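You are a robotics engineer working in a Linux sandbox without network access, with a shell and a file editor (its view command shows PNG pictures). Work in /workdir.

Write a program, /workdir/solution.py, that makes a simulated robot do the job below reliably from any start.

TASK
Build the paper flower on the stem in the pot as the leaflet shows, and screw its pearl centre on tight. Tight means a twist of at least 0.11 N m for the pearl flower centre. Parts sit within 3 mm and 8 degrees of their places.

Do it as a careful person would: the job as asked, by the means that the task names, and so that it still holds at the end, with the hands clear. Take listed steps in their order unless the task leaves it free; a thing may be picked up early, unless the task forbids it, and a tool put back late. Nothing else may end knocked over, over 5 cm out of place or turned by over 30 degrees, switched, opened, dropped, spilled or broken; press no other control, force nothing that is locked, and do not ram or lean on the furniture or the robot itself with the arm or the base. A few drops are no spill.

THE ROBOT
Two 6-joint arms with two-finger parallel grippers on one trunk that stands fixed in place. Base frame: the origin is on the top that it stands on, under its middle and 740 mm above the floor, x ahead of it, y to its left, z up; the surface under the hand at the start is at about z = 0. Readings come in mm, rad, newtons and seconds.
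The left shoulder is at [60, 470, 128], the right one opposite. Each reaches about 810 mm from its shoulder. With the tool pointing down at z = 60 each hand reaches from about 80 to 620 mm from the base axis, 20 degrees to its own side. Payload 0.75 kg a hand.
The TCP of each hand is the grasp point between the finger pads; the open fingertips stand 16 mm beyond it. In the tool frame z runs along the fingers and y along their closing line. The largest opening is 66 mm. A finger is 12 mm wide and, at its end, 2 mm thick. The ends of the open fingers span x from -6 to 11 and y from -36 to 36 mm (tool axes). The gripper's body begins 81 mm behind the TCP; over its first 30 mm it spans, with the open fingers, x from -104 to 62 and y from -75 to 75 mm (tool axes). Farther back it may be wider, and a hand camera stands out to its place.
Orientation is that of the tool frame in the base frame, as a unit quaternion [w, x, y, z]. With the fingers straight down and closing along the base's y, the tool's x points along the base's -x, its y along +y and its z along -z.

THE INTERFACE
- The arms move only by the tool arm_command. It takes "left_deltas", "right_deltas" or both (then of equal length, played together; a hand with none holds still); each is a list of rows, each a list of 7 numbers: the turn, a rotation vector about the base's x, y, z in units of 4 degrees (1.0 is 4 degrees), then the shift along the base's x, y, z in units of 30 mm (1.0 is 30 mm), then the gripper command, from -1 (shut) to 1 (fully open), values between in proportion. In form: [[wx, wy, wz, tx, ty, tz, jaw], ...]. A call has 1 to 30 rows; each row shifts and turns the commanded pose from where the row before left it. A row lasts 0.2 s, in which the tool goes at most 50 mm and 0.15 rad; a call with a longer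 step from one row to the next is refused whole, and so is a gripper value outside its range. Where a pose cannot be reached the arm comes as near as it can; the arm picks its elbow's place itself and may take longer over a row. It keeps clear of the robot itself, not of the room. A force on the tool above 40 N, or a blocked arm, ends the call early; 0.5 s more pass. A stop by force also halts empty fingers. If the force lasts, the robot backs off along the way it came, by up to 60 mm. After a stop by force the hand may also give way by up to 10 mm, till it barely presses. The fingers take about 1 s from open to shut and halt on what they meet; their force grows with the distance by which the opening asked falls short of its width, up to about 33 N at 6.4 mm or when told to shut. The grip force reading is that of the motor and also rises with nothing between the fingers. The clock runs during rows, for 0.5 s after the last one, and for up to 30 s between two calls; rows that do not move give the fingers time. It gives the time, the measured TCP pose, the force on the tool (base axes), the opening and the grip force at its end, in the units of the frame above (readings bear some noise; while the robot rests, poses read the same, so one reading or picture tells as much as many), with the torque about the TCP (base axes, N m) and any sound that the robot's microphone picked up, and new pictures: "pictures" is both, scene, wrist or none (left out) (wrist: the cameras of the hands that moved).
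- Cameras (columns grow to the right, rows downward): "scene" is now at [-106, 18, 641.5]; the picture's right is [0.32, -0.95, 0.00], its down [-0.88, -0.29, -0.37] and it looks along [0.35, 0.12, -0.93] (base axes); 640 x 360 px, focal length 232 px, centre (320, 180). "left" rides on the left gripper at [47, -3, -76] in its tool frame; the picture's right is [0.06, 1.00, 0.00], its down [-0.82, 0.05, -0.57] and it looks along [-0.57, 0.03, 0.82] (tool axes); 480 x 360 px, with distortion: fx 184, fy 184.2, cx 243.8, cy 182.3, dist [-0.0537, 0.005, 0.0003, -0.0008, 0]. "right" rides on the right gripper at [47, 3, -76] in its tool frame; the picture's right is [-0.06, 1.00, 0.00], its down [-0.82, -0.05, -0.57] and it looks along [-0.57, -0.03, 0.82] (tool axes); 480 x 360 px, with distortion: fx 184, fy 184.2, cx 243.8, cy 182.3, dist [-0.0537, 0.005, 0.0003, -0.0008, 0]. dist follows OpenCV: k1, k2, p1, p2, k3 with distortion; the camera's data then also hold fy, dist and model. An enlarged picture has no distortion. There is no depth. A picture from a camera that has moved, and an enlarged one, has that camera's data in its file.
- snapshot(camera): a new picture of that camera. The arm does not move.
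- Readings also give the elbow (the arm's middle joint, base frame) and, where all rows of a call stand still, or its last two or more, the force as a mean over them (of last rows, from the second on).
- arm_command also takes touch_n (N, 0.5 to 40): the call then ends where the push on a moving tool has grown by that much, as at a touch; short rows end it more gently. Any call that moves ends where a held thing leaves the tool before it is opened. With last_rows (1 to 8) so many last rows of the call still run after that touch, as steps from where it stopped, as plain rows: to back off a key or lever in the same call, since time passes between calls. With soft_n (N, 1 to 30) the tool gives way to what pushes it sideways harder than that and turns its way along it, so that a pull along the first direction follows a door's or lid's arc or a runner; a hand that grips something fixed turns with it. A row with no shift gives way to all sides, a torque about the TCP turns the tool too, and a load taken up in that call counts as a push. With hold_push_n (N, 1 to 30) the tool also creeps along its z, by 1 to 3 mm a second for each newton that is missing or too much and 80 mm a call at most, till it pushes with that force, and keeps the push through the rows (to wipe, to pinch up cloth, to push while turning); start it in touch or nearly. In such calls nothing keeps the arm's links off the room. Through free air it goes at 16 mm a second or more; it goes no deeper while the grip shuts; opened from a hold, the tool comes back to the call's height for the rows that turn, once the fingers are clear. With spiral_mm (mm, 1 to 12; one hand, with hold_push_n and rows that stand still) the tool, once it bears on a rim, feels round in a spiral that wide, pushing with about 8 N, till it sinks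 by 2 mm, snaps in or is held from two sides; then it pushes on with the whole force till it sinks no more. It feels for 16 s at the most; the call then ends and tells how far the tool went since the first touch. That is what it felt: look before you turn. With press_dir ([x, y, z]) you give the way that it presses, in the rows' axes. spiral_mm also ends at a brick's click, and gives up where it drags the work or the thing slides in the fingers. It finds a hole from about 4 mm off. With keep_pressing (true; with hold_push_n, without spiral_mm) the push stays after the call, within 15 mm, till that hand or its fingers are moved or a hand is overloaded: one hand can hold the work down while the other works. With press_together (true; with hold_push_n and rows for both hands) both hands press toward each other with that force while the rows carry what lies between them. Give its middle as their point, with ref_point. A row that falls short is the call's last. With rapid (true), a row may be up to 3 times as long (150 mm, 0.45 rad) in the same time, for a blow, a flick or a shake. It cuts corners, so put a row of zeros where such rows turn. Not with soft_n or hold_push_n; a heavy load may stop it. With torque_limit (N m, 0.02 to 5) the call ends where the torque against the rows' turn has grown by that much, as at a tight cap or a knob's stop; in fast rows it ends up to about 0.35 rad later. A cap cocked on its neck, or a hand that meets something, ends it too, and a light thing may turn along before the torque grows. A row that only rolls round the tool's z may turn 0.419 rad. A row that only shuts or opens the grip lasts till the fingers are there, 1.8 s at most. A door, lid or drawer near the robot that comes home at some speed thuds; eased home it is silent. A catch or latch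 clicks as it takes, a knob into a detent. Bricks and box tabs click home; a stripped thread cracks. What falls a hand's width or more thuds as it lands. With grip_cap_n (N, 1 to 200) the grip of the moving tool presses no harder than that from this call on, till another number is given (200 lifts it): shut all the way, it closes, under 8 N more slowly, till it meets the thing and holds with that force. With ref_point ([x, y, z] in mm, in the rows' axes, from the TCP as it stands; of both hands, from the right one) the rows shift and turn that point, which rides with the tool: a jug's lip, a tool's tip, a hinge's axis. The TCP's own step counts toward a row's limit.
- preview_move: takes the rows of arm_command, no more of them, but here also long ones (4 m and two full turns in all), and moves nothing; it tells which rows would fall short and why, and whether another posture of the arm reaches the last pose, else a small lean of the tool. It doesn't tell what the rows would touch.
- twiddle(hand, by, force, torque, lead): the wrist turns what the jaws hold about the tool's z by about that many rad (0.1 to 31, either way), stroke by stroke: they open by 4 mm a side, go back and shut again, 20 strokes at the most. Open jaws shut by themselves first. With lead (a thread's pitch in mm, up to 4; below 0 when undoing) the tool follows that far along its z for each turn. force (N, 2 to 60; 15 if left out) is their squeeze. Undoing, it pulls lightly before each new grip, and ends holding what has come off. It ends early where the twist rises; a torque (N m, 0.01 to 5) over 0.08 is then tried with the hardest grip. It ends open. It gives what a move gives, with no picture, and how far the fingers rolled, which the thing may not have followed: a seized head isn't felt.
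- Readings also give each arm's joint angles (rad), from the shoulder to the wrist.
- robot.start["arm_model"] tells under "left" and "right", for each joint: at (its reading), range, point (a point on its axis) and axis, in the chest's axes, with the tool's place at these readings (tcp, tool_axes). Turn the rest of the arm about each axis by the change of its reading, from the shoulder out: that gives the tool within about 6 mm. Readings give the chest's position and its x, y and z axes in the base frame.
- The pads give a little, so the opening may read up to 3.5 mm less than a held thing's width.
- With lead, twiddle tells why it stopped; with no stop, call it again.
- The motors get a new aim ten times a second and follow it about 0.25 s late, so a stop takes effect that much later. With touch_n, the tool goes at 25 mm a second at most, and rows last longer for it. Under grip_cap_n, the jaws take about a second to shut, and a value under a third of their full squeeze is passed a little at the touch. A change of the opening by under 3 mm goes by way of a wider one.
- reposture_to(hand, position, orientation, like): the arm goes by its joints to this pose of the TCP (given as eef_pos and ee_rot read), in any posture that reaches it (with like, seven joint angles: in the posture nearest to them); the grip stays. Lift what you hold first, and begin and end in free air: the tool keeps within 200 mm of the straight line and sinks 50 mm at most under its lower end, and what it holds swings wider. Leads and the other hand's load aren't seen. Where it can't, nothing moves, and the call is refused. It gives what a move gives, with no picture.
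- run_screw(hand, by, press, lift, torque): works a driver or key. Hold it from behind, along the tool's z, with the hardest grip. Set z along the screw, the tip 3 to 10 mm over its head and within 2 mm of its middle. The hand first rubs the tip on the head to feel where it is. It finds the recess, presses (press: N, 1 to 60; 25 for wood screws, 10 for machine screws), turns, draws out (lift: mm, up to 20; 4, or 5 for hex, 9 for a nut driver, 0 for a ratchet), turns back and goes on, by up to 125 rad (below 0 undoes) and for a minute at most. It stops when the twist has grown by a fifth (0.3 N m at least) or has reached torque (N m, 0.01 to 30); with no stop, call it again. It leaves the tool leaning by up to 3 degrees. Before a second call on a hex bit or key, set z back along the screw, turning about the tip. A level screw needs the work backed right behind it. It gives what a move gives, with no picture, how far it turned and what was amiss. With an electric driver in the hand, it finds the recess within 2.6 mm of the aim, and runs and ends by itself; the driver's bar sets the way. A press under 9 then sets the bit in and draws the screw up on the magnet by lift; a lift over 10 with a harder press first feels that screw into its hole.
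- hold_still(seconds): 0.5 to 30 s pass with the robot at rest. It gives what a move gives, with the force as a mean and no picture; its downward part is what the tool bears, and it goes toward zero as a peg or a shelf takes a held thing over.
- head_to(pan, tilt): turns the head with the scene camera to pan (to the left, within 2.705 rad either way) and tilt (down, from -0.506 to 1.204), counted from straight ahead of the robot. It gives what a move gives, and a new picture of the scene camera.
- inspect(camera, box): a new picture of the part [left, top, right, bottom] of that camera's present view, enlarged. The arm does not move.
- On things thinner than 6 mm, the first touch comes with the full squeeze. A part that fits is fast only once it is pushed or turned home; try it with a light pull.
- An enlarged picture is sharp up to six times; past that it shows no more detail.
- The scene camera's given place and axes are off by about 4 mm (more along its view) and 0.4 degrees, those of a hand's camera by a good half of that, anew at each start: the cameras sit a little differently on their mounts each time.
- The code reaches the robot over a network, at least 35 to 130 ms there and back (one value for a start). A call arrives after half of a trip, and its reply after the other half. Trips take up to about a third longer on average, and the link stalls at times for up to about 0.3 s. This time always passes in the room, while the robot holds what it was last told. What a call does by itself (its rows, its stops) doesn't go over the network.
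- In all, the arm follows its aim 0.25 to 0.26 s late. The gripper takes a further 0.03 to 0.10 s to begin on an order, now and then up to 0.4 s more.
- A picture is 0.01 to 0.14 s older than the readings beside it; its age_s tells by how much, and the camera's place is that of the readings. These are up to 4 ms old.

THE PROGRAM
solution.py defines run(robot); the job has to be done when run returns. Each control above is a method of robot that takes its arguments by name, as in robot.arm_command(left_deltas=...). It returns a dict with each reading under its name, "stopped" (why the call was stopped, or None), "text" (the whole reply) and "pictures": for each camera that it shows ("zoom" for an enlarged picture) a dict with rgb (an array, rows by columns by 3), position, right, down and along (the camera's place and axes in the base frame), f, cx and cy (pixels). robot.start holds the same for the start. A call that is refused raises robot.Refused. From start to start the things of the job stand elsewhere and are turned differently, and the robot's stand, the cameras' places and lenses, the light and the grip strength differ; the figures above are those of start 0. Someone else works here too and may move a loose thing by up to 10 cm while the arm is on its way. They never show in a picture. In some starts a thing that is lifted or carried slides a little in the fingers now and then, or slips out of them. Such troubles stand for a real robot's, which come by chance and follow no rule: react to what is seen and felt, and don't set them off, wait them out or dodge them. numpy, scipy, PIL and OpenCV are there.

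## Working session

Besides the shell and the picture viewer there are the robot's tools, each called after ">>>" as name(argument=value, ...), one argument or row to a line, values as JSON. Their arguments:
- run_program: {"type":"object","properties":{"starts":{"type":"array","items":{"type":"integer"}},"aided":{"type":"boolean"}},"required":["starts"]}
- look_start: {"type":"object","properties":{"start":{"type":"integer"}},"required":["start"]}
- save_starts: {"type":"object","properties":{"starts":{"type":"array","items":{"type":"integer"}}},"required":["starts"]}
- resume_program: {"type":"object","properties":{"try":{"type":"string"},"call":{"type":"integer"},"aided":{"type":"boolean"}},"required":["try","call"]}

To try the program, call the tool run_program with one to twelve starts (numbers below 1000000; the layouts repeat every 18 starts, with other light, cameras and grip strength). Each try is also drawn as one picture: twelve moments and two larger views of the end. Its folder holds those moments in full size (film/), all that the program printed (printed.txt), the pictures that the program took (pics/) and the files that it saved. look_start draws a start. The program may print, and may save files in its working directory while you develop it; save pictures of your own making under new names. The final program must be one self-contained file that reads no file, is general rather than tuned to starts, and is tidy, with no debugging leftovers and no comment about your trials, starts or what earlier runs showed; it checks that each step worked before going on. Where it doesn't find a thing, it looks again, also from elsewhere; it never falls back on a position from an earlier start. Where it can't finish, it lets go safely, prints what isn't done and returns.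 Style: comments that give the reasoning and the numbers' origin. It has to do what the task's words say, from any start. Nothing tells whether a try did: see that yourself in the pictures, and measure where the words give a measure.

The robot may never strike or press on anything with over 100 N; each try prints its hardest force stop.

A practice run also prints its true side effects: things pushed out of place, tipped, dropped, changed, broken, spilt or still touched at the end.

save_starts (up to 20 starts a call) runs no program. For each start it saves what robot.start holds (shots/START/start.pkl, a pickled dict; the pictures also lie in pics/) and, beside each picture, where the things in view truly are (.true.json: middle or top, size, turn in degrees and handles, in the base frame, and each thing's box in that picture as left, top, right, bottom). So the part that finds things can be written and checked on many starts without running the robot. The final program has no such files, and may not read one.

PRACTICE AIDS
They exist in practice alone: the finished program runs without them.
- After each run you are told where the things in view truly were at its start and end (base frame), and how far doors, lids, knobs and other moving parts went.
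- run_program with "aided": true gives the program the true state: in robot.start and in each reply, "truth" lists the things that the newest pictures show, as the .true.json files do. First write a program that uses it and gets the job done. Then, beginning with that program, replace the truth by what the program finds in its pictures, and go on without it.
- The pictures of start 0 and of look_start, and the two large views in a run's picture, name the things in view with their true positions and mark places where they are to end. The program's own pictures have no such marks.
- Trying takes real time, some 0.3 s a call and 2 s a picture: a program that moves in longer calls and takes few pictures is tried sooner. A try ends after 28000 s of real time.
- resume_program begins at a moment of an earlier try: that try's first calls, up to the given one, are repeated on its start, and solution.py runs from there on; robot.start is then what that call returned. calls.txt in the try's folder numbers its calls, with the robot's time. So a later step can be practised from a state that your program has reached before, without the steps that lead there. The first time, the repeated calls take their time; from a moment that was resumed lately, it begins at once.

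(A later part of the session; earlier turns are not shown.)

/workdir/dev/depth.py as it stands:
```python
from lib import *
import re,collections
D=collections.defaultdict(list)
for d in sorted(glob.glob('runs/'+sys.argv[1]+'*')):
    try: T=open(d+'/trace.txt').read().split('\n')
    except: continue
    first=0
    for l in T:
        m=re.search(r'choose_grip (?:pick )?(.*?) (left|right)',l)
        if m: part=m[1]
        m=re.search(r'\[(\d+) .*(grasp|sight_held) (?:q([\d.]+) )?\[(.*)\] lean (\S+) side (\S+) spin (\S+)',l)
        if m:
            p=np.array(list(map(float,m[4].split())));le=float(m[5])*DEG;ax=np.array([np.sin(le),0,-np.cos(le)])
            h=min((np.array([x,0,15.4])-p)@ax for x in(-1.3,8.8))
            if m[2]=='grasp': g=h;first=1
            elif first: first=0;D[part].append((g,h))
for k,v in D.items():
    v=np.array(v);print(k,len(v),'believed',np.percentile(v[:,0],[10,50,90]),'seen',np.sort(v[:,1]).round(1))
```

>>> run_program(
  starts=[51,52,53,54,55,56,57,58,59,60],
  aided=true,
)

```text
start 51: the program ran to its end; ended at 955 s after 758 calls; force stops 0; side effects: none; picture: runs/049_start51/film.png
truly, at the start (base frame, mm): weighted flower pot middle [372.0, -96.0, 99.0], turned 143.0 degrees; green paper leaf pair middle [440.0, -377.0, 18.0], turned -91.0 degrees; green stem sleeve middle [492.0, -34.0, 23.0], turned -134.0 degrees; teal paper calyx middle [237.0, -422.0, 12.0], turned -144.0 degrees; large purple petal ring middle [447.0, 206.0, 21.0], turned 28.0 degrees; pink petal ring middle [200.0, 84.0, 18.0], turned -117.0 degrees; small white petal ring middle [193.0, -260.0, 12.0], turned -112.0 degrees; yellow stamen ring middle [203.0, 209.0, 12.0], turned -70.0 degrees; pearl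 flower centre middle [131.0, -63.0, 12.0], turned -42.0 degrees; petal board middle [335.0, 161.0, 3.0], turned -93.0 degrees; leaf board middle [343.0, -335.0, 3.0], turned -90.0 degrees; flower leaflet middle [625.0, -178.0, 133.0], turned -88.0 degrees
truly, at the end (base frame, mm): weighted flower pot middle [275.0, -106.0, 99.0], turned 141.0 degrees; green paper leaf pair middle [275.0, -107.0, 82.0], turned -85.0 degrees; green stem sleeve middle [276.0, -107.0, 104.0], turned 117.0 degrees; teal paper calyx middle [279.0, -109.0, 133.0], turned -27.0 degrees; large purple petal ring middle [275.0, -107.0, 154.0], turned 123.0 degrees; pink petal ring middle [275.0, -107.0, 162.0], turned -26.0 degrees; small white petal ring middle [273.0, -107.0, 170.0], turned -159.0 degrees; yellow stamen ring middle [275.0, -107.0, 181.0], turned 163.0 degrees; pearl flower centre middle [275.0, -106.0, 199.0], turned -117.0 degrees; orange t-shirt middle [297.0, 437.0, 40.0], its own corners (two of the hem, then the upper outer ends) [[378.0, 457.0, 11.0], [298.0, 470.0, 6.0], [224.0, 504.0, 6.0], [329.0, 359.0, 11.0]], the middle of its top edge [217.0, 399.0, 16.0], 19% lying open; t-shirt tray middle [383.0, 443.0, 23.0], turned -90.0 degrees; leaf board middle [343.0, -335.0, 3.0], turned -90.0 degrees; blue t-shirt middle [467.0, 449.0, 34.0], its own corners (two of the hem, then the upper outer ends) [[514.0, 472.0, 6.0], [501.0, 412.0, 5.0], [479.0, 370.0, 5.0], [436.0, 479.0, 5.0]], the middle of its top edge [480.0, 393.0, 33.0], 19% lying open; petal board middle [336.0, 161.0, 3.0], turned -93.0 degrees
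Setback: the stem does not show through the white ring.
Done: all eight parts are on the stem, and the pearl is tight.

start 52: the program ran to its end; ended at 1032 s after 853 calls; force stops 0; side effects: none; picture: runs/049_start52/film.png
truly, at the start (base frame, mm): weighted flower pot middle [288.0, 5.0, 99.0], turned -90.0 degrees; green paper leaf pair middle [430.0, -79.0, 12.0], turned -127.0 degrees; green stem sleeve middle [265.0, 102.0, 23.0], turned -156.0 degrees; teal paper calyx middle [324.0, -263.0, 12.0], turned 86.0 degrees; large purple petal ring middle [410.0, 345.0, 21.0], turned 90.0 degrees; pink petal ring middle [126.0, 166.0, 12.0], turned 6.0 degrees; small white petal ring middle [135.0, 8.0, 7.0], turned -55.0 degrees; yellow stamen ring middle [406.0, 58.0, 6.0], turned -132.0 degrees; pearl flower centre middle [247.0, -192.0, 18.0], turned 114.0 degrees; petal board middle [350.0, 280.0, 3.0], turned -90.0 degrees; leaf board middle [341.0, -243.0, 3.0], turned -100.0 degrees; flower leaflet middle [633.0, -32.0, 133.0], turned -89.0 degrees; orange t-shirt middle [297.0, 537.0, 40.0], its own corners (two of the hem, then the upper outer ends) [[378.0, 557.0, 11.0], [298.0, 570.0, 6.0], [224.0, 604.0, 6.0], [329.0, 459.0, 11.0]], the middle of its top edge [217.0, 499.0, 16.0], 19% lying open; blue t-shirt middle [467.0, 549.0, 34.0], its own corners (two of the hem, then the upper outer ends) [[514.0, 572.0, 6.0], [501.0, 512.0, 5.0], [479.0, 470.0, 5.0], [436.0, 579.0, 5.0]], the middle of its top edge [480.0, 493.0, 33.0], 19% lying open; t-shirt tray middle [383.0, 543.0, 23.0], turned -90.0 degrees
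truly, at the end (base frame, mm): weighted flower pot middle [288.0, 3.0, 99.0], turned -93.0 degrees; green paper leaf pair middle [288.0, 3.0, 82.0], turned 109.0 degrees; large purple petal ring middle [289.0, 3.0, 154.0], turned 138.0 degrees; pink petal ring middle [288.0, 4.0, 162.0], turned 167.0 degrees; small white petal ring middle [287.0, 2.0, 170.0], turned -144.0 degrees; yellow stamen ring middle [289.0, 4.0, 181.0], turned -169.0 degrees; pearl flower centre middle [288.0, 3.0, 199.0], turned 27.0 degrees; orange t-shirt middle [297.0, 537.0, 40.0], its own corners (two of the hem, then the upper outer ends) [[378.0, 557.0, 11.0], [298.0, 570.0, 6.0], [224.0, 604.0, 6.0], [329.0, 459.0, 11.0]], the middle of its top edge [217.0, 499.0, 16.0], 19% lying open; t-shirt tray middle [383.0, 543.0, 23.0], turned -90.0 degrees; blue t-shirt middle [467.0, 549.0, 34.0], its own corners (two of the hem, then the upper outer ends) [[514.0, 572.0, 6.0], [501.0, 512.0, 5.0], [479.0, 470.0, 5.0], [436.0, 579.0, 5.0]], the middle of its top edge [480.0, 493.0, 33.0], 19% lying open; petal board middle [350.0, 280.0, 3.0], turned -90.0 degrees; leaf board middle [341.0, -243.0, 3.0], turned -100.0 degrees
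Done: all eight parts are on the stem, and the pearl is tight.

start 53: the program ran to its end; ended at 1004 s after 751 calls; force stops 0; side effects: none; picture: runs/049_start53/film.png
truly, at the start (base frame, mm): weighted flower pot middle [201.0, -75.0, 99.0], turned -177.0 degrees; green paper leaf pair middle [439.0, -121.0, 14.0], turned 124.0 degrees; green stem sleeve middle [222.0, 52.0, 10.0], turned 176.0 degrees; teal paper calyx middle [267.0, -425.0, 10.0], turned -167.0 degrees; large purple petal ring middle [406.0, 283.0, 21.0], turned 87.0 degrees; pink petal ring middle [202.0, 268.0, 18.0], turned 145.0 degrees; small white petal ring middle [413.0, -352.0, 13.0], turned -150.0 degrees; yellow stamen ring middle [479.0, 14.0, 6.0], turned -106.0 degrees; pearl flower centre middle [52.0, -279.0, 12.0], turned -32.0 degrees; petal board middle [343.0, 222.0, 3.0], turned -93.0 degrees; leaf board middle [343.0, -285.0, 3.0], turned -90.0 degrees; flower leaflet middle [633.0, -53.0, 133.0], turned -89.0 degrees
truly, at the end (base frame, mm): weighted flower pot middle [201.0, -74.0, 99.0], turned 179.0 degrees; green paper leaf pair middle [201.0, -75.0, 82.0], turned 174.0 degrees; large purple petal ring middle [201.0, -75.0, 154.0], turned -97.0 degrees; pink petal ring middle [202.0, -75.0, 162.0], turned -8.0 degrees; small white petal ring middle [199.0, -76.0, 170.0], turned -152.0 degrees; yellow stamen ring middle [201.0, -75.0, 181.0], turned 150.0 degrees; pearl flower centre middle [201.0, -74.0, 199.0], turned 122.0 degrees; orange t-shirt middle [297.0, 487.0, 40.0], its own corners (two of the hem, then the upper outer ends) [[378.0, 506.0, 11.0], [298.0, 520.0, 6.0], [224.0, 554.0, 6.0], [329.0, 409.0, 11.0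]], the middle of its top edge [217.0, 449.0, 16.0], 19% lying open; t-shirt tray middle [383.0, 493.0, 23.0], turned -90.0 degrees; blue t-shirt middle [467.0, 499.0, 34.0], its own corners (two of the hem, then the upper outer ends) [[514.0, 522.0, 6.0], [501.0, 462.0, 5.0], [480.0, 420.0, 5.0], [436.0, 529.0, 5.0]], the middle of its top edge [480.0, 443.0, 33.0], 19% lying open; leaf board middle [343.0, -285.0, 3.0], turned -90.0 degrees; petal board middle [343.0, 221.0, 3.0], turned -93.0 degrees
Setback: the sleeve is not where it was.
Setback: the right arm was stopped: stopped in row 8 (right hand): the held thing left the tool; the commanded pose is now the measured one.
Done: all eight parts are on the stem, and the pearl is tight.

start 54: the program ran to its end; ended at 921 s after 682 calls; force stops 0; side effects: none; picture: runs/049_start54/film.png
truly, at the start (base frame, mm): weighted flower pot middle [301.0, 4.0, 99.0], turned -91.0 degrees; green paper leaf pair middle [423.0, -37.0, 12.0], turned -96.0 degrees; green stem sleeve middle [347.0, -91.0, 23.0], turned -67.0 degrees; teal paper calyx middle [107.0, -113.0, 6.0], turned -108.0 degrees; large purple petal ring middle [385.0, 300.0, 21.0], turned 179.0 degrees; pink petal ring middle [196.0, 159.0, 16.0], turned 52.0 degrees; small white petal ring middle [336.0, -306.0, 13.0], turned 100.0 degrees; yellow stamen ring middle [210.0, 320.0, 12.0], turned 143.0 degrees; pearl flower centre middle [116.0, -244.0, 12.0], turned 176.0 degrees; leaf board middle [352.0, -262.0, 3.0], turned -89.0 degrees; petal board middle [346.0, 263.0, 3.0], turned -88.0 degrees; flower leaflet middle [617.0, -6.0, 133.0], turned -91.0 degrees
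truly, at the end (base frame, mm): weighted flower pot middle [300.0, 4.0, 99.0], turned -93.0 degrees; green paper leaf pair middle [300.0, 4.0, 82.0], turned 167.0 degrees; green stem sleeve middle [301.0, 4.0, 104.0], turned 173.0 degrees; teal paper calyx middle [300.0, -1.0, 133.0], turned -98.0 degrees; large purple petal ring middle [299.0, 4.0, 154.0], turned 16.0 degrees; pink petal ring middle [301.0, 5.0, 162.0], turned 106.0 degrees; small white petal ring middle [301.0, 1.0, 170.0], turned -87.0 degrees; yellow stamen ring middle [300.0, 4.0, 181.0], turned -19.0 degrees; pearl flower centre middle [300.0, 4.0, 199.0], turned 86.0 degrees; orange t-shirt middle [297.0, 537.0, 40.0], its own corners (two of the hem, then the upper outer ends) [[378.0, 557.0, 11.0], [298.0, 570.0, 6.0], [224.0, 604.0, 6.0], [329.0, 459.0, 11.0]], the middle of its top edge [217.0, 499.0, 16.0], 19% lying open; t-shirt tray middle [383.0, 543.0, 23.0], turned -90.0 degrees; blue t-shirt middle [467.0, 549.0, 34.0], its own corners (two of the hem, then the upper outer ends) [[514.0, 572.0, 6.0], [501.0, 512.0, 5.0], [479.0, 470.0, 5.0], [436.0, 579.0, 5.0]], the middle of its top edge [480.0, 493.0, 33.0], 19% lying open; leaf board middle [352.0, -262.0, 3.0], turned -89.0 degrees; petal board middle [346.0, 263.0, 3.0], turned -88.0 degrees
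Done: all eight parts are on the stem, and the pearl is tight.

start 55: the program ran to its end; ended at 972 s after 719 calls; force stops 0; side effects: none; picture: runs/049_start55/film.png
truly, at the start (base frame, mm): weighted flower pot middle [238.0, -17.0, 99.0], turned -1.0 degrees; green paper leaf pair middle [452.0, -240.0, 18.0], turned -68.0 degrees; green stem sleeve middle [473.0, 9.0, 23.0], turned 54.0 degrees; teal paper calyx middle [300.0, -328.0, 12.0], turned 83.0 degrees; large purple petal ring middle [490.0, 313.0, 21.0], turned 32.0 degrees; pink petal ring middle [263.0, 135.0, 18.0], turned -114.0 degrees; small white petal ring middle [141.0, -229.0, 7.0], turned 82.0 degrees; yellow stamen ring middle [416.0, -50.0, 6.0], turned -86.0 degrees; pearl flower centre middle [107.0, -97.0, 12.0], turned 26.0 degrees; petal board middle [346.0, 256.0, 3.0], turned -93.0 degrees; leaf board middle [343.0, -235.0, 3.0], turned -90.0 degrees; flower leaflet middle [624.0, -20.0, 133.0], turned -91.0 degrees
truly, at the end (base frame, mm): weighted flower pot middle [161.0, 35.0, 99.0], turned -1.0 degrees; green paper leaf pair middle [161.0, 34.0, 82.0], turned -170.0 degrees; teal paper calyx middle [158.0, 33.0, 133.0], turned -147.0 degrees; large purple petal ring middle [161.0, 34.0, 154.0], turned 39.0 degrees; pink petal ring middle [161.0, 34.0, 162.0], turned -107.0 degrees; small white petal ring middle [163.0, 35.0, 170.0], turned 12.0 degrees; yellow stamen ring middle [162.0, 35.0, 181.0], turned 87.0 degrees; pearl flower centre middle [161.0, 35.0, 199.0], turned 14.0 degrees; orange t-shirt middle [297.0, 537.0, 40.0], its own corners (two of the hem, then the upper outer ends) [[378.0, 557.0, 11.0], [298.0, 570.0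, 6.0], [224.0, 604.0, 6.0], [329.0, 459.0, 11.0]], the middle of its top edge [217.0, 499.0, 16.0], 19% lying open; t-shirt tray middle [383.0, 543.0, 23.0], turned -90.0 degrees; blue t-shirt middle [467.0, 549.0, 34.0], its own corners (two of the hem, then the upper outer ends) [[514.0, 572.0, 6.0], [501.0, 512.0, 5.0], [479.0, 470.0, 5.0], [436.0, 579.0, 5.0]], the middle of its top edge [480.0, 493.0, 33.0], 19% lying open; petal board middle [346.0, 256.0, 3.0], turned -93.0 degrees; leaf board middle [343.0, -235.0, 3.0], turned -90.0 degrees
Done: all eight parts are on the stem, and the pearl is tight.

start 56: the program ran to its end; ended at 1173 s after 972 calls; force stops 0; side effects: none; picture: runs/049_start56/film.png
truly, at the start (base frame, mm): weighted flower pot middle [399.0, 8.0, 99.0], turned 118.0 degrees; green paper leaf pair middle [454.0, -236.0, 18.0], turned 77.0 degrees; green stem sleeve middle [227.0, 21.0, 23.0], turned -33.0 degrees; teal paper calyx middle [105.0, -141.0, 6.0], turned 180.0 degrees; large purple petal ring middle [471.0, 305.0, 21.0], turned -97.0 degrees; pink petal ring middle [271.0, 341.0, 18.0], turned -93.0 degrees; small white petal ring middle [280.0, -340.0, 13.0], turned -137.0 degrees; yellow stamen ring middle [347.0, 208.0, 12.0], turned -1.0 degrees; pearl flower centre middle [169.0, 5.0, 12.0], turned -75.0 degrees; leaf board middle [343.0, -235.0, 3.0], turned -90.0 degrees; petal board middle [348.0, 264.0, 3.0], turned -89.0 degrees; flower leaflet middle [623.0, -73.0, 133.0], turned -92.0 degrees
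truly, at the end (base frame, mm): weighted flower pot middle [392.0, 9.0, 99.0], turned 107.0 degrees; green paper leaf pair middle [391.0, 8.0, 82.0], turned -142.0 degrees; green stem sleeve middle [392.0, 9.0, 104.0], turned -100.0 degrees; teal paper calyx middle [396.0, 10.0, 133.0], turned 25.0 degrees; large purple petal ring middle [391.0, 9.0, 154.0], turned 6.0 degrees; pink petal ring middle [391.0, 9.0, 162.0], turned 97.0 degrees; small white petal ring middle [391.0, 11.0, 170.0], turned 108.0 degrees; yellow stamen ring middle [392.0, 9.0, 181.0], turned -48.0 degrees; pearl flower centre middle [392.0, 9.0, 199.0], turned 58.0 degrees; orange t-shirt middle [297.0, 537.0, 40.0], its own corners (two of the hem, then the upper outer ends) [[378.0, 557.0, 11.0], [298.0, 570.0, 6.0], [224.0, 604.0, 6.0], [329.0, 459.0, 11.0]], the middle of its top edge [217.0, 499.0, 16.0], 19% lying open; t-shirt tray middle [383.0, 543.0, 23.0], turned -90.0 degrees; blue t-shirt middle [467.0, 549.0, 34.0], its own corners (two of the hem, then the upper outer ends) [[514.0, 572.0, 6.0], [501.0, 512.0, 5.0], [479.0, 470.0, 5.0], [436.0, 579.0, 5.0]], the middle of its top edge [480.0, 493.0, 33.0], 19% lying open; petal board middle [348.0, 263.0, 3.0], turned -89.0 degrees; leaf board middle [343.0, -235.0, 3.0], turned -90.0 degrees
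Done: all eight parts are on the stem, and the pearl is tight.

start 57: the program ran to its end; ended at 995 s after 738 calls; force stops 0; side effects: none; picture: runs/049_start57/film.png
truly, at the start (base frame, mm): weighted flower pot middle [187.0, 22.0, 99.0], turned 15.0 degrees; green paper leaf pair middle [479.0, -307.0, 18.0], turned 160.0 degrees; green stem sleeve middle [543.0, 306.0, 23.0], turned 176.0 degrees; teal paper calyx middle [439.0, -180.0, 12.0], turned -93.0 degrees; large purple petal ring middle [204.0, 231.0, 21.0], turned 144.0 degrees; pink petal ring middle [412.0, 149.0, 18.0], turned -78.0 degrees; small white petal ring middle [222.0, -261.0, 13.0], turned 105.0 degrees; yellow stamen ring middle [314.0, 7.0, 6.0], turned 135.0 degrees; pearl flower centre middle [135.0, -146.0, 12.0], turned 5.0 degrees; petal board middle [343.0, 265.0, 3.0], turned -90.0 degrees; leaf board middle [345.0, -226.0, 3.0], turned -90.0 degrees; flower leaflet middle [625.0, -32.0, 133.0], turned -90.0 degrees; orange t-shirt middle [297.0, 537.0, 40.0], its own corners (two of the hem, then the upper outer ends) [[378.0, 557.0, 11.0], [298.0, 570.0, 6.0], [224.0, 604.0, 6.0], [329.0, 459.0, 11.0]], the middle of its top edge [217.0, 499.0, 16.0], 19% lying open; t-shirt tray middle [383.0, 543.0, 23.0], turned -90.0 degrees; blue t-shirt middle [467.0, 549.0, 34.0], its own corners (two of the hem, then the upper outer ends) [[514.0, 572.0, 6.0], [501.0, 512.0, 5.0], [479.0, 470.0, 5.0], [436.0, 579.0, 5.0]], the middle of its top edge [480.0, 493.0, 33.0], 19% lying open
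truly, at the end (base frame, mm): weighted flower pot middle [187.0, 21.0, 99.0], turned 13.0 degrees; green paper leaf pair middle [187.0, 21.0, 82.0], turned 155.0 degrees; large purple petal ring middle [187.0, 22.0, 154.0], turned 6.0 degrees; pink petal ring middle [187.0, 22.0, 162.0], turned -86.0 degrees; small white petal ring middle [189.0, 23.0, 170.0], turned 44.0 degrees; yellow stamen ring middle [188.0, 21.0, 181.0], turned -73.0 degrees; pearl flower centre middle [187.0, 21.0, 199.0], turned -64.0 degrees; orange t-shirt middle [297.0, 537.0, 40.0], its own corners (two of the hem, then the upper outer ends) [[378.0, 557.0, 11.0], [298.0, 570.0, 6.0], [224.0, 604.0, 6.0], [329.0, 459.0, 11.0]], the middle of its top edge [217.0, 499.0, 16.0], 19% lying open; t-shirt tray middle [383.0, 543.0, 23.0], turned -90.0 degrees; blue t-shirt middle [467.0, 549.0, 34.0], its own corners (two of the hem, then the upper outer ends) [[514.0, 572.0, 6.0], [501.0, 512.0, 5.0], [479.0, 470.0, 5.0], [436.0, 579.0, 5.0]], the middle of its top edge [480.0, 493.0, 33.0], 19% lying open; petal board middle [343.0, 265.0, 3.0], turned -90.0 degrees; leaf board middle [345.0, -226.0, 3.0], turned -90.0 degrees
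Setback: the pearl is not where it was.
Done: all eight parts are on the stem, and the pearl is tight.

start 58: the program ran to its end; ended at 1040 s after 801 calls; force stops 0; side effects: none; picture: runs/049_start58/film.png
truly, at the start (base frame, mm): weighted flower pot middle [266.0, -14.0, 99.0], turned -176.0 degrees; green paper leaf pair middle [427.0, -214.0, 18.0], turned 65.0 degrees; green stem sleeve middle [398.0, -23.0, 23.0], turned -47.0 degrees; teal paper calyx middle [151.0, -312.0, 8.0], turned 91.0 degrees; large purple petal ring middle [406.0, 331.0, 21.0], turned 92.0 degrees; pink petal ring middle [245.0, 330.0, 18.0], turned -88.0 degrees; small white petal ring middle [304.0, -293.0, 13.0], turned 156.0 degrees; yellow stamen ring middle [203.0, 215.0, 11.0], turned -26.0 degrees; pearl flower centre middle [137.0, -19.0, 12.0], turned 3.0 degrees; leaf board middle [324.0, -263.0, 3.0], turned -89.0 degrees; petal board middle [349.0, 264.0, 3.0], turned -88.0 degrees; flower leaflet middle [623.0, -27.0, 133.0], turned -93.0 degrees
truly, at the end (base frame, mm): weighted flower pot middle [265.0, -12.0, 99.0], turned -178.0 degrees; green paper leaf pair middle [264.0, -13.0, 82.0], turned 179.0 degrees; large purple petal ring middle [265.0, -11.0, 154.0], turned -150.0 degrees; pink petal ring middle [264.0, -11.0, 162.0], turned 179.0 degrees; small white petal ring middle [266.0, -14.0, 170.0], turned -75.0 degrees; yellow stamen ring middle [265.0, -12.0, 181.0], turned -124.0 degrees; pearl flower centre middle [265.0, -12.0, 199.0], turned 70.0 degrees; orange t-shirt middle [297.0, 537.0, 40.0], its own corners (two of the hem, then the upper outer ends) [[378.0, 556.0, 11.0], [298.0, 570.0, 6.0],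 [224.0, 604.0, 6.0], [329.0, 459.0, 11.0]], the middle of its top edge [217.0, 499.0, 16.0], 19% lying open; t-shirt tray middle [383.0, 543.0, 23.0], turned -90.0 degrees; blue t-shirt middle [467.0, 549.0, 34.0], its own corners (two of the hem, then the upper outer ends) [[514.0, 572.0, 6.0], [501.0, 512.0, 5.0], [480.0, 470.0, 5.0], [436.0, 579.0, 5.0]], the middle of its top edge [480.0, 493.0, 33.0], 19% lying open; petal board middle [349.0, 264.0, 3.0], turned -88.0 degrees; leaf board middle [324.0, -263.0, 3.0], turned -89.0 degrees
Setback: the stamen ring is not where it was.
Setback: the left arm was stopped: stopped in row 16 (left hand): the held thing left the tool; the commanded pose is now the measured one.
Done: all eight parts are on the stem, and the pearl is tight.

start 59: the program ran to its end; ended at 1132 s after 916 calls; force stops 0; side effects: none; picture: runs/049_start59/film.png
truly, at the start (base frame, mm): weighted flower pot middle [259.0, -2.0, 99.0], turned 88.0 degrees; green paper leaf pair middle [332.0, -315.0, 18.0], turned -167.0 degrees; green stem sleeve middle [352.0, -115.0, 29.0], turned -91.0 degrees; teal paper calyx middle [46.0, -245.0, 6.0], turned 121.0 degrees; large purple petal ring middle [446.0, 309.0, 21.0], turned 38.0 degrees; pink petal ring middle [212.0, 299.0, 18.0], turned -18.0 degrees; small white petal ring middle [437.0, 7.0, 7.0], turned -75.0 degrees; yellow stamen ring middle [152.0, 187.0, 6.0], turned 154.0 degrees; pearl flower centre middle [329.0, -225.0, 18.0], turned -73.0 degrees; leaf board middle [330.0, -219.0, 3.0], turned -90.0 degrees; petal board middle [343.0, 265.0, 3.0], turned -90.0 degrees; flower leaflet middle [625.0, -18.0, 133.0], turned -92.0 degrees
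truly, at the end (base frame, mm): weighted flower pot middle [259.0, -2.0, 99.0], turned 86.0 degrees; green paper leaf pair middle [259.0, -2.0, 82.0], turned 79.0 degrees; teal paper calyx middle [262.0, 1.0, 133.0], turned 65.0 degrees; large purple petal ring middle [258.0, -2.0, 154.0], turned -12.0 degrees; pink petal ring middle [259.0, -2.0, 162.0], turned -43.0 degrees; small white petal ring middle [257.0, -3.0, 170.0], turned -138.0 degrees; yellow stamen ring middle [260.0, -2.0, 181.0], turned -98.0 degrees; pearl flower centre middle [259.0, -2.0, 199.0], turned -172.0 degrees; orange t-shirt middle [297.0, 537.0, 40.0], its own corners (two of the hem, then the upper outer ends) [[378.0, 556.0, 11.0], [298.0, 570.0, 6.0], [224.0, 604.0, 6.0], [329.0, 459.0, 11.0]], the middle of its top edge [217.0, 499.0, 16.0], 19% lying open; t-shirt tray middle [383.0, 543.0, 23.0], turned -90.0 degrees; blue t-shirt middle [467.0, 549.0, 34.0], its own corners (two of the hem, then the upper outer ends) [[514.0, 572.0, 6.0], [501.0, 512.0, 5.0], [480.0, 470.0, 5.0], [436.0, 579.0, 5.0]], the middle of its top edge [480.0, 493.0, 33.0], 19% lying open; petal board middle [343.0, 265.0, 3.0], turned -90.0 degrees; leaf board middle [330.0, -219.0, 3.0], turned -90.0 degrees
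Setback: the purple ring is not where it was.
Setback: the stamen ring is not in the fingers.
Done: all eight parts are on the stem, and the pearl is tight.

start 60: the program ran to its end; ended at 1098 s after 858 calls; force stops 0; side effects: none; picture: runs/049_start60/film.png
truly, at the start (base frame, mm): weighted flower pot middle [384.0, 8.0, 99.0], turned -170.0 degrees; green paper leaf pair middle [399.0, -147.0, 18.0], turned 154.0 degrees; green stem sleeve middle [347.0, 133.0, 29.0], turned -174.0 degrees; teal paper calyx middle [353.0, -292.0, 12.0], turned 148.0 degrees; large purple petal ring middle [482.0, 340.0, 21.0], turned -70.0 degrees; pink petal ring middle [187.0, 279.0, 16.0], turned 59.0 degrees; small white petal ring middle [213.0, -89.0, 10.0], turned 14.0 degrees; yellow stamen ring middle [157.0, 33.0, 6.0], turned 54.0 degrees; pearl flower centre middle [448.0, -281.0, 18.0], turned -73.0 degrees; leaf board middle [325.0, -229.0, 3.0], turned -87.0 degrees; petal board middle [341.0, 267.0, 3.0], turned -88.0 degrees; flower leaflet middle [630.0, 12.0, 133.0], turned -91.0 degrees; orange t-shirt middle [297.0, 537.0, 40.0], its own corners (two of the hem, then the upper outer ends) [[378.0, 557.0, 11.0], [298.0, 570.0, 6.0], [224.0, 604.0, 6.0], [329.0, 459.0, 11.0]], the middle of its top edge [217.0, 499.0, 16.0], 19% lying open
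truly, at the end (base frame, mm): weighted flower pot middle [379.0, 9.0, 99.0], turned -178.0 degrees; green paper leaf pair middle [379.0, 9.0, 82.0], turned 89.0 degrees; green stem sleeve middle [379.0, 10.0, 104.0], turned -111.0 degrees; teal paper calyx middle [382.0, 7.0, 133.0], turned -31.0 degrees; large purple petal ring middle [378.0, 8.0, 154.0], turned 119.0 degrees; pink petal ring middle [378.0, 10.0, 162.0], turned -151.0 degrees; small white petal ring middle [382.0, 8.0, 170.0], turned -22.0 degrees; yellow stamen ring middle [379.0, 9.0, 181.0], turned -113.0 degrees; pearl flower centre middle [379.0, 9.0, 199.0], turned -158.0 degrees; orange t-shirt middle [297.0, 537.0, 40.0], its own corners (two of the hem, then the upper outer ends) [[378.0, 557.0, 11.0], [298.0, 570.0, 6.0], [224.0, 604.0, 6.0], [329.0, 459.0, 11.0]], the middle of its top edge [217.0, 499.0, 16.0], 19% lying open; t-shirt tray middle [383.0, 543.0, 23.0], turned -90.0 degrees; blue t-shirt middle [467.0, 549.0, 34.0], its own corners (two of the hem, then the upper outer ends) [[514.0, 572.0, 6.0], [501.0, 512.0, 5.0], [479.0, 470.0, 5.0], [436.0, 579.0, 5.0]], the middle of its top edge [480.0, 493.0, 33.0], 19% lying open; petal board middle [342.0, 267.0, 3.0], turned -88.0 degrees; leaf board middle [325.0, -230.0, 3.0], turned -87.0 degrees
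Setback: the purple ring has shifted in the fingers.
Done: all eight parts are on the stem, and the pearl is tight.
```

```bash
cd /workdir && cp -r src dev/src_049 && for d in runs/049_*; do echo == $d; grep "drive_to_stop" $d/trace.txt | tail -3 | cut -c1-230; grep "screw_on" $d/trace.txt | cut -c1-200; done
```

```text
== runs/049_start51
[713 0s] drive_to_stop right p3.0 0 tot 2139 lo[-0.8 -0.4 -0.9] hi[0.1 0.7 0. ] fr 0.043/0.023 w26.0 6 4 2 5 4 2 -1 3 4 4 7 2
[734 0s] drive_to_stop right p3.0 2 tot 2469 lo[-0.1 -0.3 -0.9] hi[0.2 0.  0. ] fr 0.043/0.023 w26.0 11r117 22r108
[746 0s] drive_to_stop right p7.0 2 tot 2497 lo[ 0. -0. -0.] hi[0. 0. 0.] fr 0.043/0.023 w26.0 22r105 28r102
[749 0s] screw_on weig[275.0, -106.0] z0 y141 t0; larg z139 y123 t0; pink z151 y-26 t0; smal z163 y-159 t0; pear[275.0, -106.0] z187 y-117 t0
== runs/049_start52
[800 0s] drive_to_stop right p3.0 0 tot 2207 lo[ 0.  -0.3 -1.3] hi[0.8 0.4 0.2] fr 0.006/0.038 w26.1 -3 7 0 2 -1 4 -4 3 -3 6 3 3
[827 0s] drive_to_stop right p3.0 9 tot 2357 lo[-1.3 -0.6 -0.7] hi[0.4 0.1 0.6] fr 0.006/0.038 w26.1 -3 10 -3 -1 1 -3 6 10r133 22r123
[841 0s] drive_to_stop right p7.0 2 tot 2385 lo[ 0.  -1.6 -0.2] hi[0.8 0.  0.1] fr 0.006/0.038 w26.1 19r122 27<1>r119
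[844 0s] screw_on weig[288.0, 3.0] z0 y-93 t0; larg z139 y138 t0; pink z151 y167 t0; smal z163 y-144 t0; pear[288.0, 3.0] z187 y27 t0
== runs/049_start53
[703 0s] drive_to_stop right p3.0 0 tot 2112 lo[-3.1 -1.5 -2.5] hi[1.  0.6 0. ] fr 0.046/0.025 w26.2 10<1>r112 3<1>r102 2<1>r93 5<1>r83 6<1>r73 3<1>r63 5<1>r53 3<1>r43 6<1>r33 4<1>r23 2<1>r13 6<1>r3
[725 0s] drive_to_stop right p3.0 5 tot 2441 lo[ 0.  -1.3 -0.9] hi[0.6 0.  0. ] fr 0.046/0.025 w26.2 9 5 3 10 15r314
[739 0s] drive_to_stop right p7.0 3 tot 2469 lo[-0.3 -0.6 -0.8] hi[0. 0. 0.] fr 0.046/0.025 w26.2 21r309 21r305 27r303
[742 0s] screw_on weig[201.0, -74.0] z0 y179 t0; larg z139 y-97 t0; pink z151 y-8 t0; smal z163 y-152 t0; pear[201.0, -74.0] z187 y122 t0
== runs/049_start54
[627 0s] drive_to_stop left p3.0 0 tot 2058 lo[-0.4  0.  -1.3] hi[0.6 1.  0.1] fr 0.011/0.042 w26.3 -2 3 9 4 -2 2 -1 3 -5 -2 -3 5
[658 0s] drive_to_stop left p3.0 12 tot 2178 lo[-0.5  0.  -0.7] hi[1.5 0.9 1.1] fr 0.011/0.042 w26.5 1 -1 3 1 -2 -3 -1 -6 -4 9 12r192 27r183
[670 0s] drive_to_stop left p7.0 2 tot 2206 lo[-0.5 -0.2 -0.3] hi[0. 0. 0.] fr 0.011/0.042 w26.6 26r181 29r179
[673 0s] screw_on weig[300.0, 4.0] z0 y-93 t0; larg z139 y16 t0; pink z151 y106 t0; smal z163 y-87 t0; pear[300.0, 4.0] z187 y86 t0
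== runs/049_start55
[679 0s] drive_to_stop left p3.0 0 tot 2142 lo[-0.7 -0.  -2.1] hi[0.7 1.3 0.6] fr 0.043/0.023 w26.2 7 6 5 2 9 3 6 6 2 4 7 7
[692 0s] drive_to_stop left p3.0 2 tot 2472 lo[ 0.  0. -0.] hi[0.7 0.9 0. ] fr 0.043/0.023 w26.2 13r31 21r22
[707 0s] drive_to_stop left p7.0 2 tot 2500 lo[-0.4 -0.1  0. ] hi[0. 0. 0.] fr 0.043/0.023 w26.2 21r19 31r15
[710 0s] screw_on weig[161.0, 35.0] z0 y-1 t0; larg z139 y39 t0; pink z151 y-107 t0; smal z163 y12 t0; pear[161.0, 35.0] z187 y14 t0
== runs/049_start56
[927 0s] drive_to_stop left p3.0 3 tot 2344 lo[-2.1  0.  -0.9] hi[0.  1.3 0. ] fr -0.032/0.054 w26.2 8 8 16<1>r313
[949 0s] drive_to_stop left p7.0 0 tot 2372 lo[-2.5  0.  -3.1] hi[0. 1. 0.] fr -0.032/0.054 w26.1 12<2>r312 3<2>r313 10<2>r313 5<2>r313 -1<2>r313 11<2>r313 11<2>r313
[961 0s] drive_to_stop left p3.0 1 tot 2470 lo[-2.  0.  0.] hi[0.  1.3 0. ] fr -0.032/0.054 w26.2 19<1>r311
[963 0s] screw_on weig[392.0, 9.0] z0 y107 t0; larg z139 y6 t0; pink z151 y97 t0; smal z163 y108 t0; pear[392.0, 9.0] z187 y58 t0
== runs/049_start57
[693 0s] drive_to_stop left p3.0 0 tot 2126 lo[-1.4 -0.4 -2.5] hi[2.6 1.3 0. ] fr 0.040/0.026 w26.3 0<1>r77 5<1>r67 2<1>r57 5<1>r47 3<1>r37 7<1>r27 1<1>r17 1<1>r7 4 5 3 6
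[709 0s] drive_to_stop left p3.0 3 tot 2456 lo[-0.1 -0.2 -0.2] hi[0.7 0.5 0.1] fr 0.040/0.026 w26.3 6 6 15r297
[726 0s] drive_to_stop left p7.0 4 tot 2484 lo[-0.5  0.   0. ] hi[0.  0.  0.4] fr 0.040/0.026 w26.3 19r293 17r290 27r286 27r283
[729 0s] screw_on weig[187.0, 21.0] z0 y13 t0; larg z139 y6 t0; pink z151 y-86 t0; smal z163 y44 t0; pear[187.0, 21.0] z187 y-64 t0
== runs/049_start58
[741 0s] drive_to_stop right p3.0 0 tot 2057 lo[-2.5 -1.3 -2.2] hi[0.6 1.2 0.4] fr 0.031/0.025 w26.1 2 5 5 -1 1 3 2 8 2 3 7<1>r14 -0
[774 0s] drive_to_stop right p3.0 11 tot 2387 lo[-0.  -1.5 -0.5] hi[1.1 0.  0.7] fr 0.031/0.025 w26.1 2 4 2 4 -0 4 7 2 2 7 14r255
[789 0s] drive_to_stop right p7.0 2 tot 2415 lo[-0.1 -0.2 -0.3] hi[0. 0. 0.] fr 0.031/0.025 w26.1 20r252 26r248
[792 0s] screw_on weig[265.0, -12.0] z0 y-178 t0; larg z139 y-150 t0; pink z151 y179 t0; smal z163 y-75 t0; pear[265.0, -12.0] z187 y70 t0
== runs/049_start59
[860 0s] drive_to_stop right p3.0 0 tot 2084 lo[-0.7 -0.3 -2.6] hi[0.7 1.1 0. ] fr 0.035/0.026 w26.0 4 5 3 7 4 7 4 1 3 3 0 5
[885 0s] drive_to_stop right p3.0 7 tot 2414 lo[-0.4  0.  -0.6] hi[0.  0.6 0.7] fr 0.035/0.026 w26.0 10 0 4 8 4 6 14r118
[904 0s] drive_to_stop right p7.0 5 tot 2442 lo[-0.8 -0.7 -2.7] hi[0. 0. 0.] fr 0.035/0.026 w26.4 10 13r112 10 26r105 33r102
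[907 0s] screw_on weig[259.0, -2.0] z0 y86 t0; larg z139 y-12 t0; pink z151 y-43 t0; smal z163 y-138 t0; pear[259.0, -2.0] z187 y-172 t0
== runs/049_start60
[815 0s] drive_to_stop left p3.0 8 tot 2223 lo[-1.6 -1.   0. ] hi[0.2 0.4 1.1] fr 0.002/0.055 w26.2 -2 0 -6 5 9 4 16r29 27<1>r22
[837 0s] drive_to_stop left p7.0 0 tot 2251 lo[-2.1 -0.1 -3. ] hi[0.  1.1 0. ] fr 0.002/0.055 w26.2 13<1>r21 22<1>r21 23<1>r21 19<2>r20 9<2>r20 5<2>r20 3<2>r20
[847 0s] drive_to_stop left p3.0 1 tot 2354 lo[-1.2 -0.4 -0.3] hi[0. 0. 0.] fr 0.002/0.055 w26.2 25<3>r20
[849 0s] screw_on weig[379.0, 9.0] z0 y-178 t0; larg z139 y119 t0; pink z151 y-151 t0; smal z163 y-22 t0; pear[379.0, 9.0] z187 y-158 t0
```

```bash
cd /workdir && cat > a_.py <<'EOF'
import numpy as np
E={51:(-85,-27,123,-26,-159),52:(109,None,138,167,-144),53:(174,None,-97,-8,-152),54:(167,-98,16,106,-87),55:(-170,-147,39,-107,12),56:(-142,25,6,97,108),57:(155,None,6,-86,44),58:(179,None,-150,179,-75),59:(79,65,-12,-43,-138),60:(89,-31,119,-151,-22)}
for k,(l,*r) in E.items(): print(k,[None if v is None else (v-l-o+m/2)%m-m/2 for v,o,m in zip(r,(23,30,0,0),(36,60,60,36))])
EOF
./py a_.py; for s in 51 53 58 59 60; do echo == $s; grep -B4 "SETBACK" runs/049_start$s/trace.txt | cut -c1-170; done
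```

```text
51 [-1.0, -2.0, -1.0, -2.0]
52 [None, -1.0, -2.0, -1.0]
53 [None, -1.0, -2.0, -2.0]
54 [0.0, -1.0, -1.0, -2.0]
55 [0.0, -1.0, 3.0, 2.0]
56 [0.0, -2.0, -1.0, -2.0]
57 [None, 1.0, -1.0, -3.0]
58 [None, 1.0, 0.0, -2.0]
59 [-1.0, -1.0, -2.0, -1.0]
60 [1.0, 0.0, 0.0, -3.0]
== 51
[333 0s] sight_held q0.77 [-3.8 -1.  21.6] lean 30.0 side 5.8 spin 37.7 o087
[333 0s]   tip [ 269.7 -101.8   -0.3] moved [ 1.8 -0.7 -0.3] hub-tip [-2.1  1.4  5.6]
[335 450s] settle miss [  0.1   0.3 204.8]
[337 0s] sight_held q0.57 [-2.3 -0.3 21.1] lean 27.0 side 3.5 spin 37.5 o088
[337 0s] SETBACK the stem does not show through the white ring
== 53
[105 0s] choose_grip None
[105 0s] choose_grip pick sleeve left [30.1  0.  26.9] lean -60.0 side 0.0 spin -108.0
[107 0s]   rec left sleeve q0.07 [200.4  21.3  10.1] ax[14.6 55.3] tilt 92.5 yaw -24.0 o027
[107 0s]   fit 2 left sleeve q0.10 [199.5  21.3  12.7] ax[27.8 48.1] tilt 104.4 yaw -41.0 o028
[107 0s] SETBACK the sleeve is not where it was
--
[240 328s] feed False 0.5,-0.3,-183/0 1.1,0.4,-184/6 -0.6,-0.1,-184/7 0.2,-0.8,-184/8 0.1,-0.3,-184/0
[240 328s] settle miss [ 0.1 -0.3  5.3]
[241 329s] set_opening 0 -> 22.4 25.4N
[241 329s] grasp [-0.6  0.  23.7] lean 26.2 side -0.4 spin -41.9 w22.4
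[242 331s] SETBACK the right arm was stopped: stopped in row 8 (right hand): the held thing left the tool; the commanded pose is now the measured one
== 58
[353 0s]   fit 2 left stamen ring q0.98 [214.  211.    5.4] ax[-17.5  -0.4] tilt 17.8 yaw 18.8 o094
[355 486s] glide left to [217.8 211.   45.7] miss [ 0.5 -0.4 -0.4] F[-2.3, 2.4, -3.7]
[356 0s]   rec left stamen ring q0.94 [213.6 210.9   5.3] ax[-18.9   0.2] tilt 19.3 yaw 17.3 o095
[356 0s]   fit 3 left stamen ring q0.52 [213.7 211.    4. ] ax[-17.2  -0.2] tilt 17.5 yaw 14.4 o096
[356 0s] SETBACK the stamen ring is not where it was
--
[385 517s] grasp [ 0.3 -0.1 22.1] lean 27.0 side 0.5 spin -18.7 w22.3
[390 0s] sight_held q0.73 [-3.2  0.  29.4] lean 14.1 side -1.5 spin -18.5 o107
[392 533s] glide left to [267.6 -17.4 235.3] miss [-0.2  2.2  3.8] F[-3.2, 7.5, -4.9]
[394 0s]   hub q0.47 o108
[396 540s] SETBACK the left arm was stopped: stopped in row 16 (left hand): the held thing left the tool; the commanded pose is now the measured one
== 59
[206 0s]   rec scene purple ring q0.97 [445.9 311.7   2. ] ax[-0.4 -0.5] tilt 0.7 yaw 38.3 o053
[206 0s] choose_grip purple ring left [ 1.2  0.  18.7] lean 26.0 side 0.0 spin -6.0
[208 0s]   rec left purple ring q0.08 [435.9 319.5  -0.2] ax[-0.4 -0.2] tilt 0.4 yaw 44.1 o054
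[208 0s]   fit 2 left purple ring q0.12 [435.2 320.7  -2.4] ax[-2.  -2.9] tilt 3.5 yaw 42.0 o055
[208 0s] SETBACK the purple ring is not where it was
--
[399 564s] settle miss [-0.   0.5  2.5]
[402 567s] feed False -0.0,0.5,-193/5 -0.0,0.5,-193/5 -0.0,0.5,-193/5 0.1,0.3,-193/0
[402 567s] settle miss [0.1 0.3 2.3]
[403 568s] set_opening 0 -> 32.2 26.3N
[403 568s] SETBACK the stamen ring is not in the fingers
== 60
[230 0s]   rec left Covered q0.46 [379.9   4.2 227.6] ax[3.4 1.6] tilt 3.7 yaw -171.6 o057
[234 354s] glide left to [418.6 323.4  42.3] miss [ 0.2  1.6 -0.2] F[3.5, -1.3, -0.7]
[240 359s] feed False 0.3,1.6,-169/0 0.6,-0.4,-169/4 0.6,-0.4,-169/4 0.7,0.7,-170/4 -1.0,0.5,-172/0 0.7,-0.7,-174/1 0.8,-1.1,-174/0
[241 361s] set_opening 36.0 -> 36.0 0.0N
[242 363s] SETBACK the purple ring has shifted in the fingers
```

```bash
cd /workdir && grep -B16 "not in the fingers" runs/049_start59/trace.txt | cut -c1-190; grep -A40 "not in the fingers" runs/049_start59/trace.txt | grep -i "stamen\|feed\|grasp" | cut -c1-190 | head -14; echo; grep -B14 "left the tool" runs/049_start53/trace.txt | cut -c1-190; ./py dev/depth.py 049; cat dev/meas.py | head -40
```

```text
[385 0s] misturn white ring 1.0
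[385 0s] STATE 6 call 385
[386 0s]   rec scene stamen ring q0.99 [146.1 186.1   4.2] ax[1.2 1.4] tilt 1.9 yaw 19.4 o108
[386 0s] choose_grip stamen ring left [ 1.2  0.  18.7] lean 26.0 side 0.0 spin 150.0
[388 0s]   rec left stamen ring q0.93 [148.6 187.2   0.2] ax[0.7 1.7] tilt 1.8 yaw 29.4 o109
[388 0s]   fit 2 left stamen ring q0.88 [148.6 187.3  -1.5] ax[1.  1.1] tilt 1.4 yaw 46.9 o110
[390 554s] glide left to [142.5 180.8  37. ] miss [-1.2 -0.   0.1] F[0.6, 3.9, -2.7]
[391 0s]   rec left stamen ring q0.87 [148.5 187.4   0. ] ax[ 1.9 -0.5] tilt 1.9 yaw 19.7 o111
[391 0s]   fit 3 left stamen ring q0.92 [148.6 187.2  -0.4] ax[1.1 0.5] tilt 1.2 yaw 21.7 o112
[393 557s] glide left to [143.2 180.1  20. ] miss [ 1.  -0.8 -1. ] F[-1.0, -6.0, 0.8]
[394 559s] set_opening 28.0 -> 32.2 16.4N
[399 564s] feed False 1.3,-1.7,-192/0 1.3,-1.6,-192/5 0.8,0.2,-192/4 0.4,0.6,-192/3 0.0,0.7,-192/3 -0.0,0.5,-193/0
[399 564s] settle miss [-0.   0.5  2.5]
[402 567s] feed False -0.0,0.5,-193/5 -0.0,0.5,-193/5 -0.0,0.5,-193/5 0.1,0.3,-193/0
[402 567s] settle miss [0.1 0.3 2.3]
[403 568s] set_opening 0 -> 32.2 26.3N
[403 568s] SETBACK the stamen ring is not in the fingers
[403 568s] SETBACK the stamen ring is not in the fingers
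[413 0s]   rec scene stamen ring q0.98 [146.3 189.    1.5] ax[0.9 1.1] tilt 1.4 yaw 1.8 o116
[415 0s]   rec scene stamen ring q0.98 [146.7 189.3   0.7] ax[0.8 1. ] tilt 1.3 yaw 17.6 o118
[415 0s] choose_grip stamen ring left [ 1.2  0.  18.7] lean 26.0 side 0.0 spin -30.0
[417 0s]   rec left stamen ring q0.94 [147.3 189.4  -0.3] ax[0.2 1.1] tilt 1.1 yaw 20.7 o119
[417 0s]   fit 2 left stamen ring q0.97 [147.2 189.4  -1. ] ax[0.6 1.1] tilt 1.3 yaw 30.6 o120
[420 0s]   rec left stamen ring q0.90 [147.5 189.2   0.2] ax[-0.5  1.3] tilt 1.4 yaw 31.2 o121
[420 0s]   fit 3 left stamen ring q0.94 [147.4 189.2   0.1] ax[-0.2  1. ] tilt 1.0 yaw 35.4 o122
[428 599s] feed False -0.2,-0.6,-191/0 0.4,-0.7,-192/3 0.9,-1.6,-192/1 0.5,-1.4,-192/6 0.9,-1.0,-192/5 1.0,-0.5,-192/0
[435 606s] feed False -0.1,0.7,-191/0 0.2,-1.0,-191/6 0.0,-1.0,-192/3 -0.4,-0.3,-192/2 -0.4,-0.2,-192/7 -0.6,-0.1,-192/0
[436 607s] grasp [-0.3 -0.1 20.8] lean 26.1 side 1.0 spin -29.7 w22.9
[457 639s] feed True 0.2,0.1,12/0 -0.1,-0.5,8/0 -0.1,-0.5,6/0 -0.5,-0.0,5/1 0.1,0.8,0/0 -0.1,0.1,-4/0 0.4,-0.7,-5/2 -0.7,0.0,-9/0
[466 0s]   rec scene stamen ring q0.76 [255.4  -2.1 176.2] ax[-0. -0.] tilt 0.0 yaw 21.2 o128

[223 0s] choose_grip calyx right [ 1.2  0.  18.7] lean 26.0 side 0.0 spin -42.0
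[225 0s]   rec right calyx q0.98 [ 271.5 -424.3    5.8] ax[  0.5 -10.4] tilt 10.4 yaw 49.5 o062
[225 0s]   fit 2 right calyx q0.97 [ 271.5 -424.3    5.8] ax[  0.2 -10.1] tilt 10.2 yaw 49.5 o063
[227 315s] glide right to [ 271.3 -418.1   45.5] miss [-1.3 -2.1  3.9] F[2.8, 2.6, -2.8]
[228 0s]   rec right calyx q0.95 [ 271.9 -423.9    5.8] ax[  0.4 -11.3] tilt 11.4 yaw 49.5 o064
[228 0s]   fit 3 right calyx q0.96 [ 271.9 -424.1    5.7] ax[  0.2 -10.2] tilt 10.2 yaw 49.5 o065
[230 318s] glide right to [ 271.7 -417.9   27.3] miss [-0.9 -1.4  3. ] F[1.7, 0.7, -3.8]
[231 319s] set_opening 28.0 -> 27.8 0.1N
[235 323s] feed False -0.9,-1.5,-182/0 -0.3,-0.6,-183/8 -0.3,-0.6,-183/8 0.4,0.3,-183/5 0.7,-0.6,-183/0
[236 324s] settle miss [ 0.5 -0.3  6. ]
[240 328s] feed False 0.5,-0.3,-183/0 1.1,0.4,-184/6 -0.6,-0.1,-184/7 0.2,-0.8,-184/8 0.1,-0.3,-184/0
[240 328s] settle miss [ 0.1 -0.3  5.3]
[241 329s] set_opening 0 -> 22.4 25.4N
[241 329s] grasp [-0.6  0.  23.7] lean 26.2 side -0.4 spin -41.9 w22.4
[242 331s] SETBACK the right arm was stopped: stopped in row 8 (right hand): the held thing left the tool; the commanded pose is now the measured one
leaf pair 10 believed [2.69 3.73 4.13] seen [1.8 2.6 3.3 3.3 3.6 3.7 3.8 3.9 3.9 4.4]
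sleeve 10 believed [28.73 29.27 29.83] seen [28.  29.7 29.7 30.8 31.  31.4 31.5 32.  32.9 33.9]
calyx 10 believed [3.05 3.32 3.85] seen [1.9 3.3 4.  4.2 4.5 4.5 4.5 4.6 5.3 8.8]
purple ring 11 believed [3.07 3.35 4.37] seen [ 2.1  3.1  3.1  3.3  3.5  3.6  3.8  4.2  4.6  5.  12.2]
pink ring 10 believed [3.19 3.45 3.94] seen [2.9 3.  3.2 3.2 3.6 3.7 4.3 6.5 8.6 9.3]
white ring 10 believed [3.22 3.66 4.49] seen [2.7 2.9 2.9 3.3 3.5 3.6 3.8 4.1 4.6 5.5]
stamen ring 11 believed [4.41 5.5  6.19] seen [ 7.1  7.3  7.4  7.4  7.6  7.9  8.6  8.9  9.   9.2 14. ]
pearl 10 believed [1.36 2.6  3.38] seen [1.4 2.2 2.5 2.9 3.  3.4 3.7 3.9 6.8 7.9]
from lib import *
def edges(view,image,px,ahead,reach):
    normals=unit(ahead-px)[:,::-1]*[-1,1]
    steps=np.arange(-reach-1,reach+2.0)
    prof=sample(image,px[:,None]+normals[:,None]*steps[:,None])
    off,h=peaks(prof[:,:-2]-prof[:,2:])
    return px+normals*(off-reach)[:,None],normals,h*view.inside(px,reach+2)
if __name__=='__main__':
  ims=[]
  for n in ('10.1','10.2','10.14'):
    L,cal,index=loadrun(n);V=views(L,cal);T=truth(L)
    for name in [k for k in T if any(x in k for x in('pair','sleeve','calyx','ring'))]:
        vs=[v for v,x in zip(V,index) if x[0]==name+' hub'] or [v for v,x in zip(V,index) if x[0]==name and x[1]!='scene']
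        H=45 if 'sleeve' in name else 12
        c=np.r_[T[name]['centre'][:2],T[name]['foot_top_z'][0]+H]
        # hole seeds
        A=np.zeros((3,3));b=np.zeros(3);logs=[]
        for v in vs:
            g=np.log(blur(v.rgb.mean(2),1)+20);logs.append(g);s=v.scale(c)
            d=blur(g,s*2)-blur(g,s*5);yy,xx=np.indices(d.shape);p=v.project(c);d[np.hypot(xx-p[0],yy-p[1])>s*14]=9
            p=cv2.minMaxLoc(d)[2];r=v.rays(np.array([p],float))[0];P=np.eye(3)-np.outer(r,r);A+=P;b+=P@v.eye
        A[2,2]+=1;b[2]+=c[2]
        c=np.linalg.solve(A,b);x=np.zeros(8+2*len(vs));R0=10 if 'sleeve' in name else 11
        def pts(x,k,i,a=0):
            return apply(shift(*c)@motion(x[:6])@turn(2,a),circle([4.6,R0][k]+x[6+k],0,48))
        for reach in (2.5,1.5,.8,.5):
            S=[]
            for i,(v,g) in enumerate(zip(vs,logs)):
                for k in (0,1):
                    t,nn,h=edges(v,g,v.project(pts(x,k,i))+x[8+2*i:10+2*i],v.project(pts(x,k,i,.01*(2*k-1)))+x[8+2*i:10+2*i],int(reach*v.scale(c))+1)
                    S.append((i,k,h>0.03,t,nn))
            def miss(x): return np.concatenate([((vs[i].project(pts(x,k,i))+x[8+2*i:10+2*i]-t)*nn).sum(1)[s]/.5 for i,k,s,t,nn in S])
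            x,_=robust_fit(miss,x,np.r_[.1,.1,.01,3,3,3,1,1,[2.]*2*len(vs)],5)
        print(n,name[:18].ljust(18),len(vs),'r',round(4.6+x[6],2),'R',round(R0+x[7],2),'top',(c+x[3:6]-np.r_[T[name]['centre'][:2],T[name]['foot_top_z'][0]]),'tilt',x[:2]/DEG,T[name]['tilt'],'res',np.median(abs(miss(x))).round(2),'px',abs(x[8:]).max().round(1))
```

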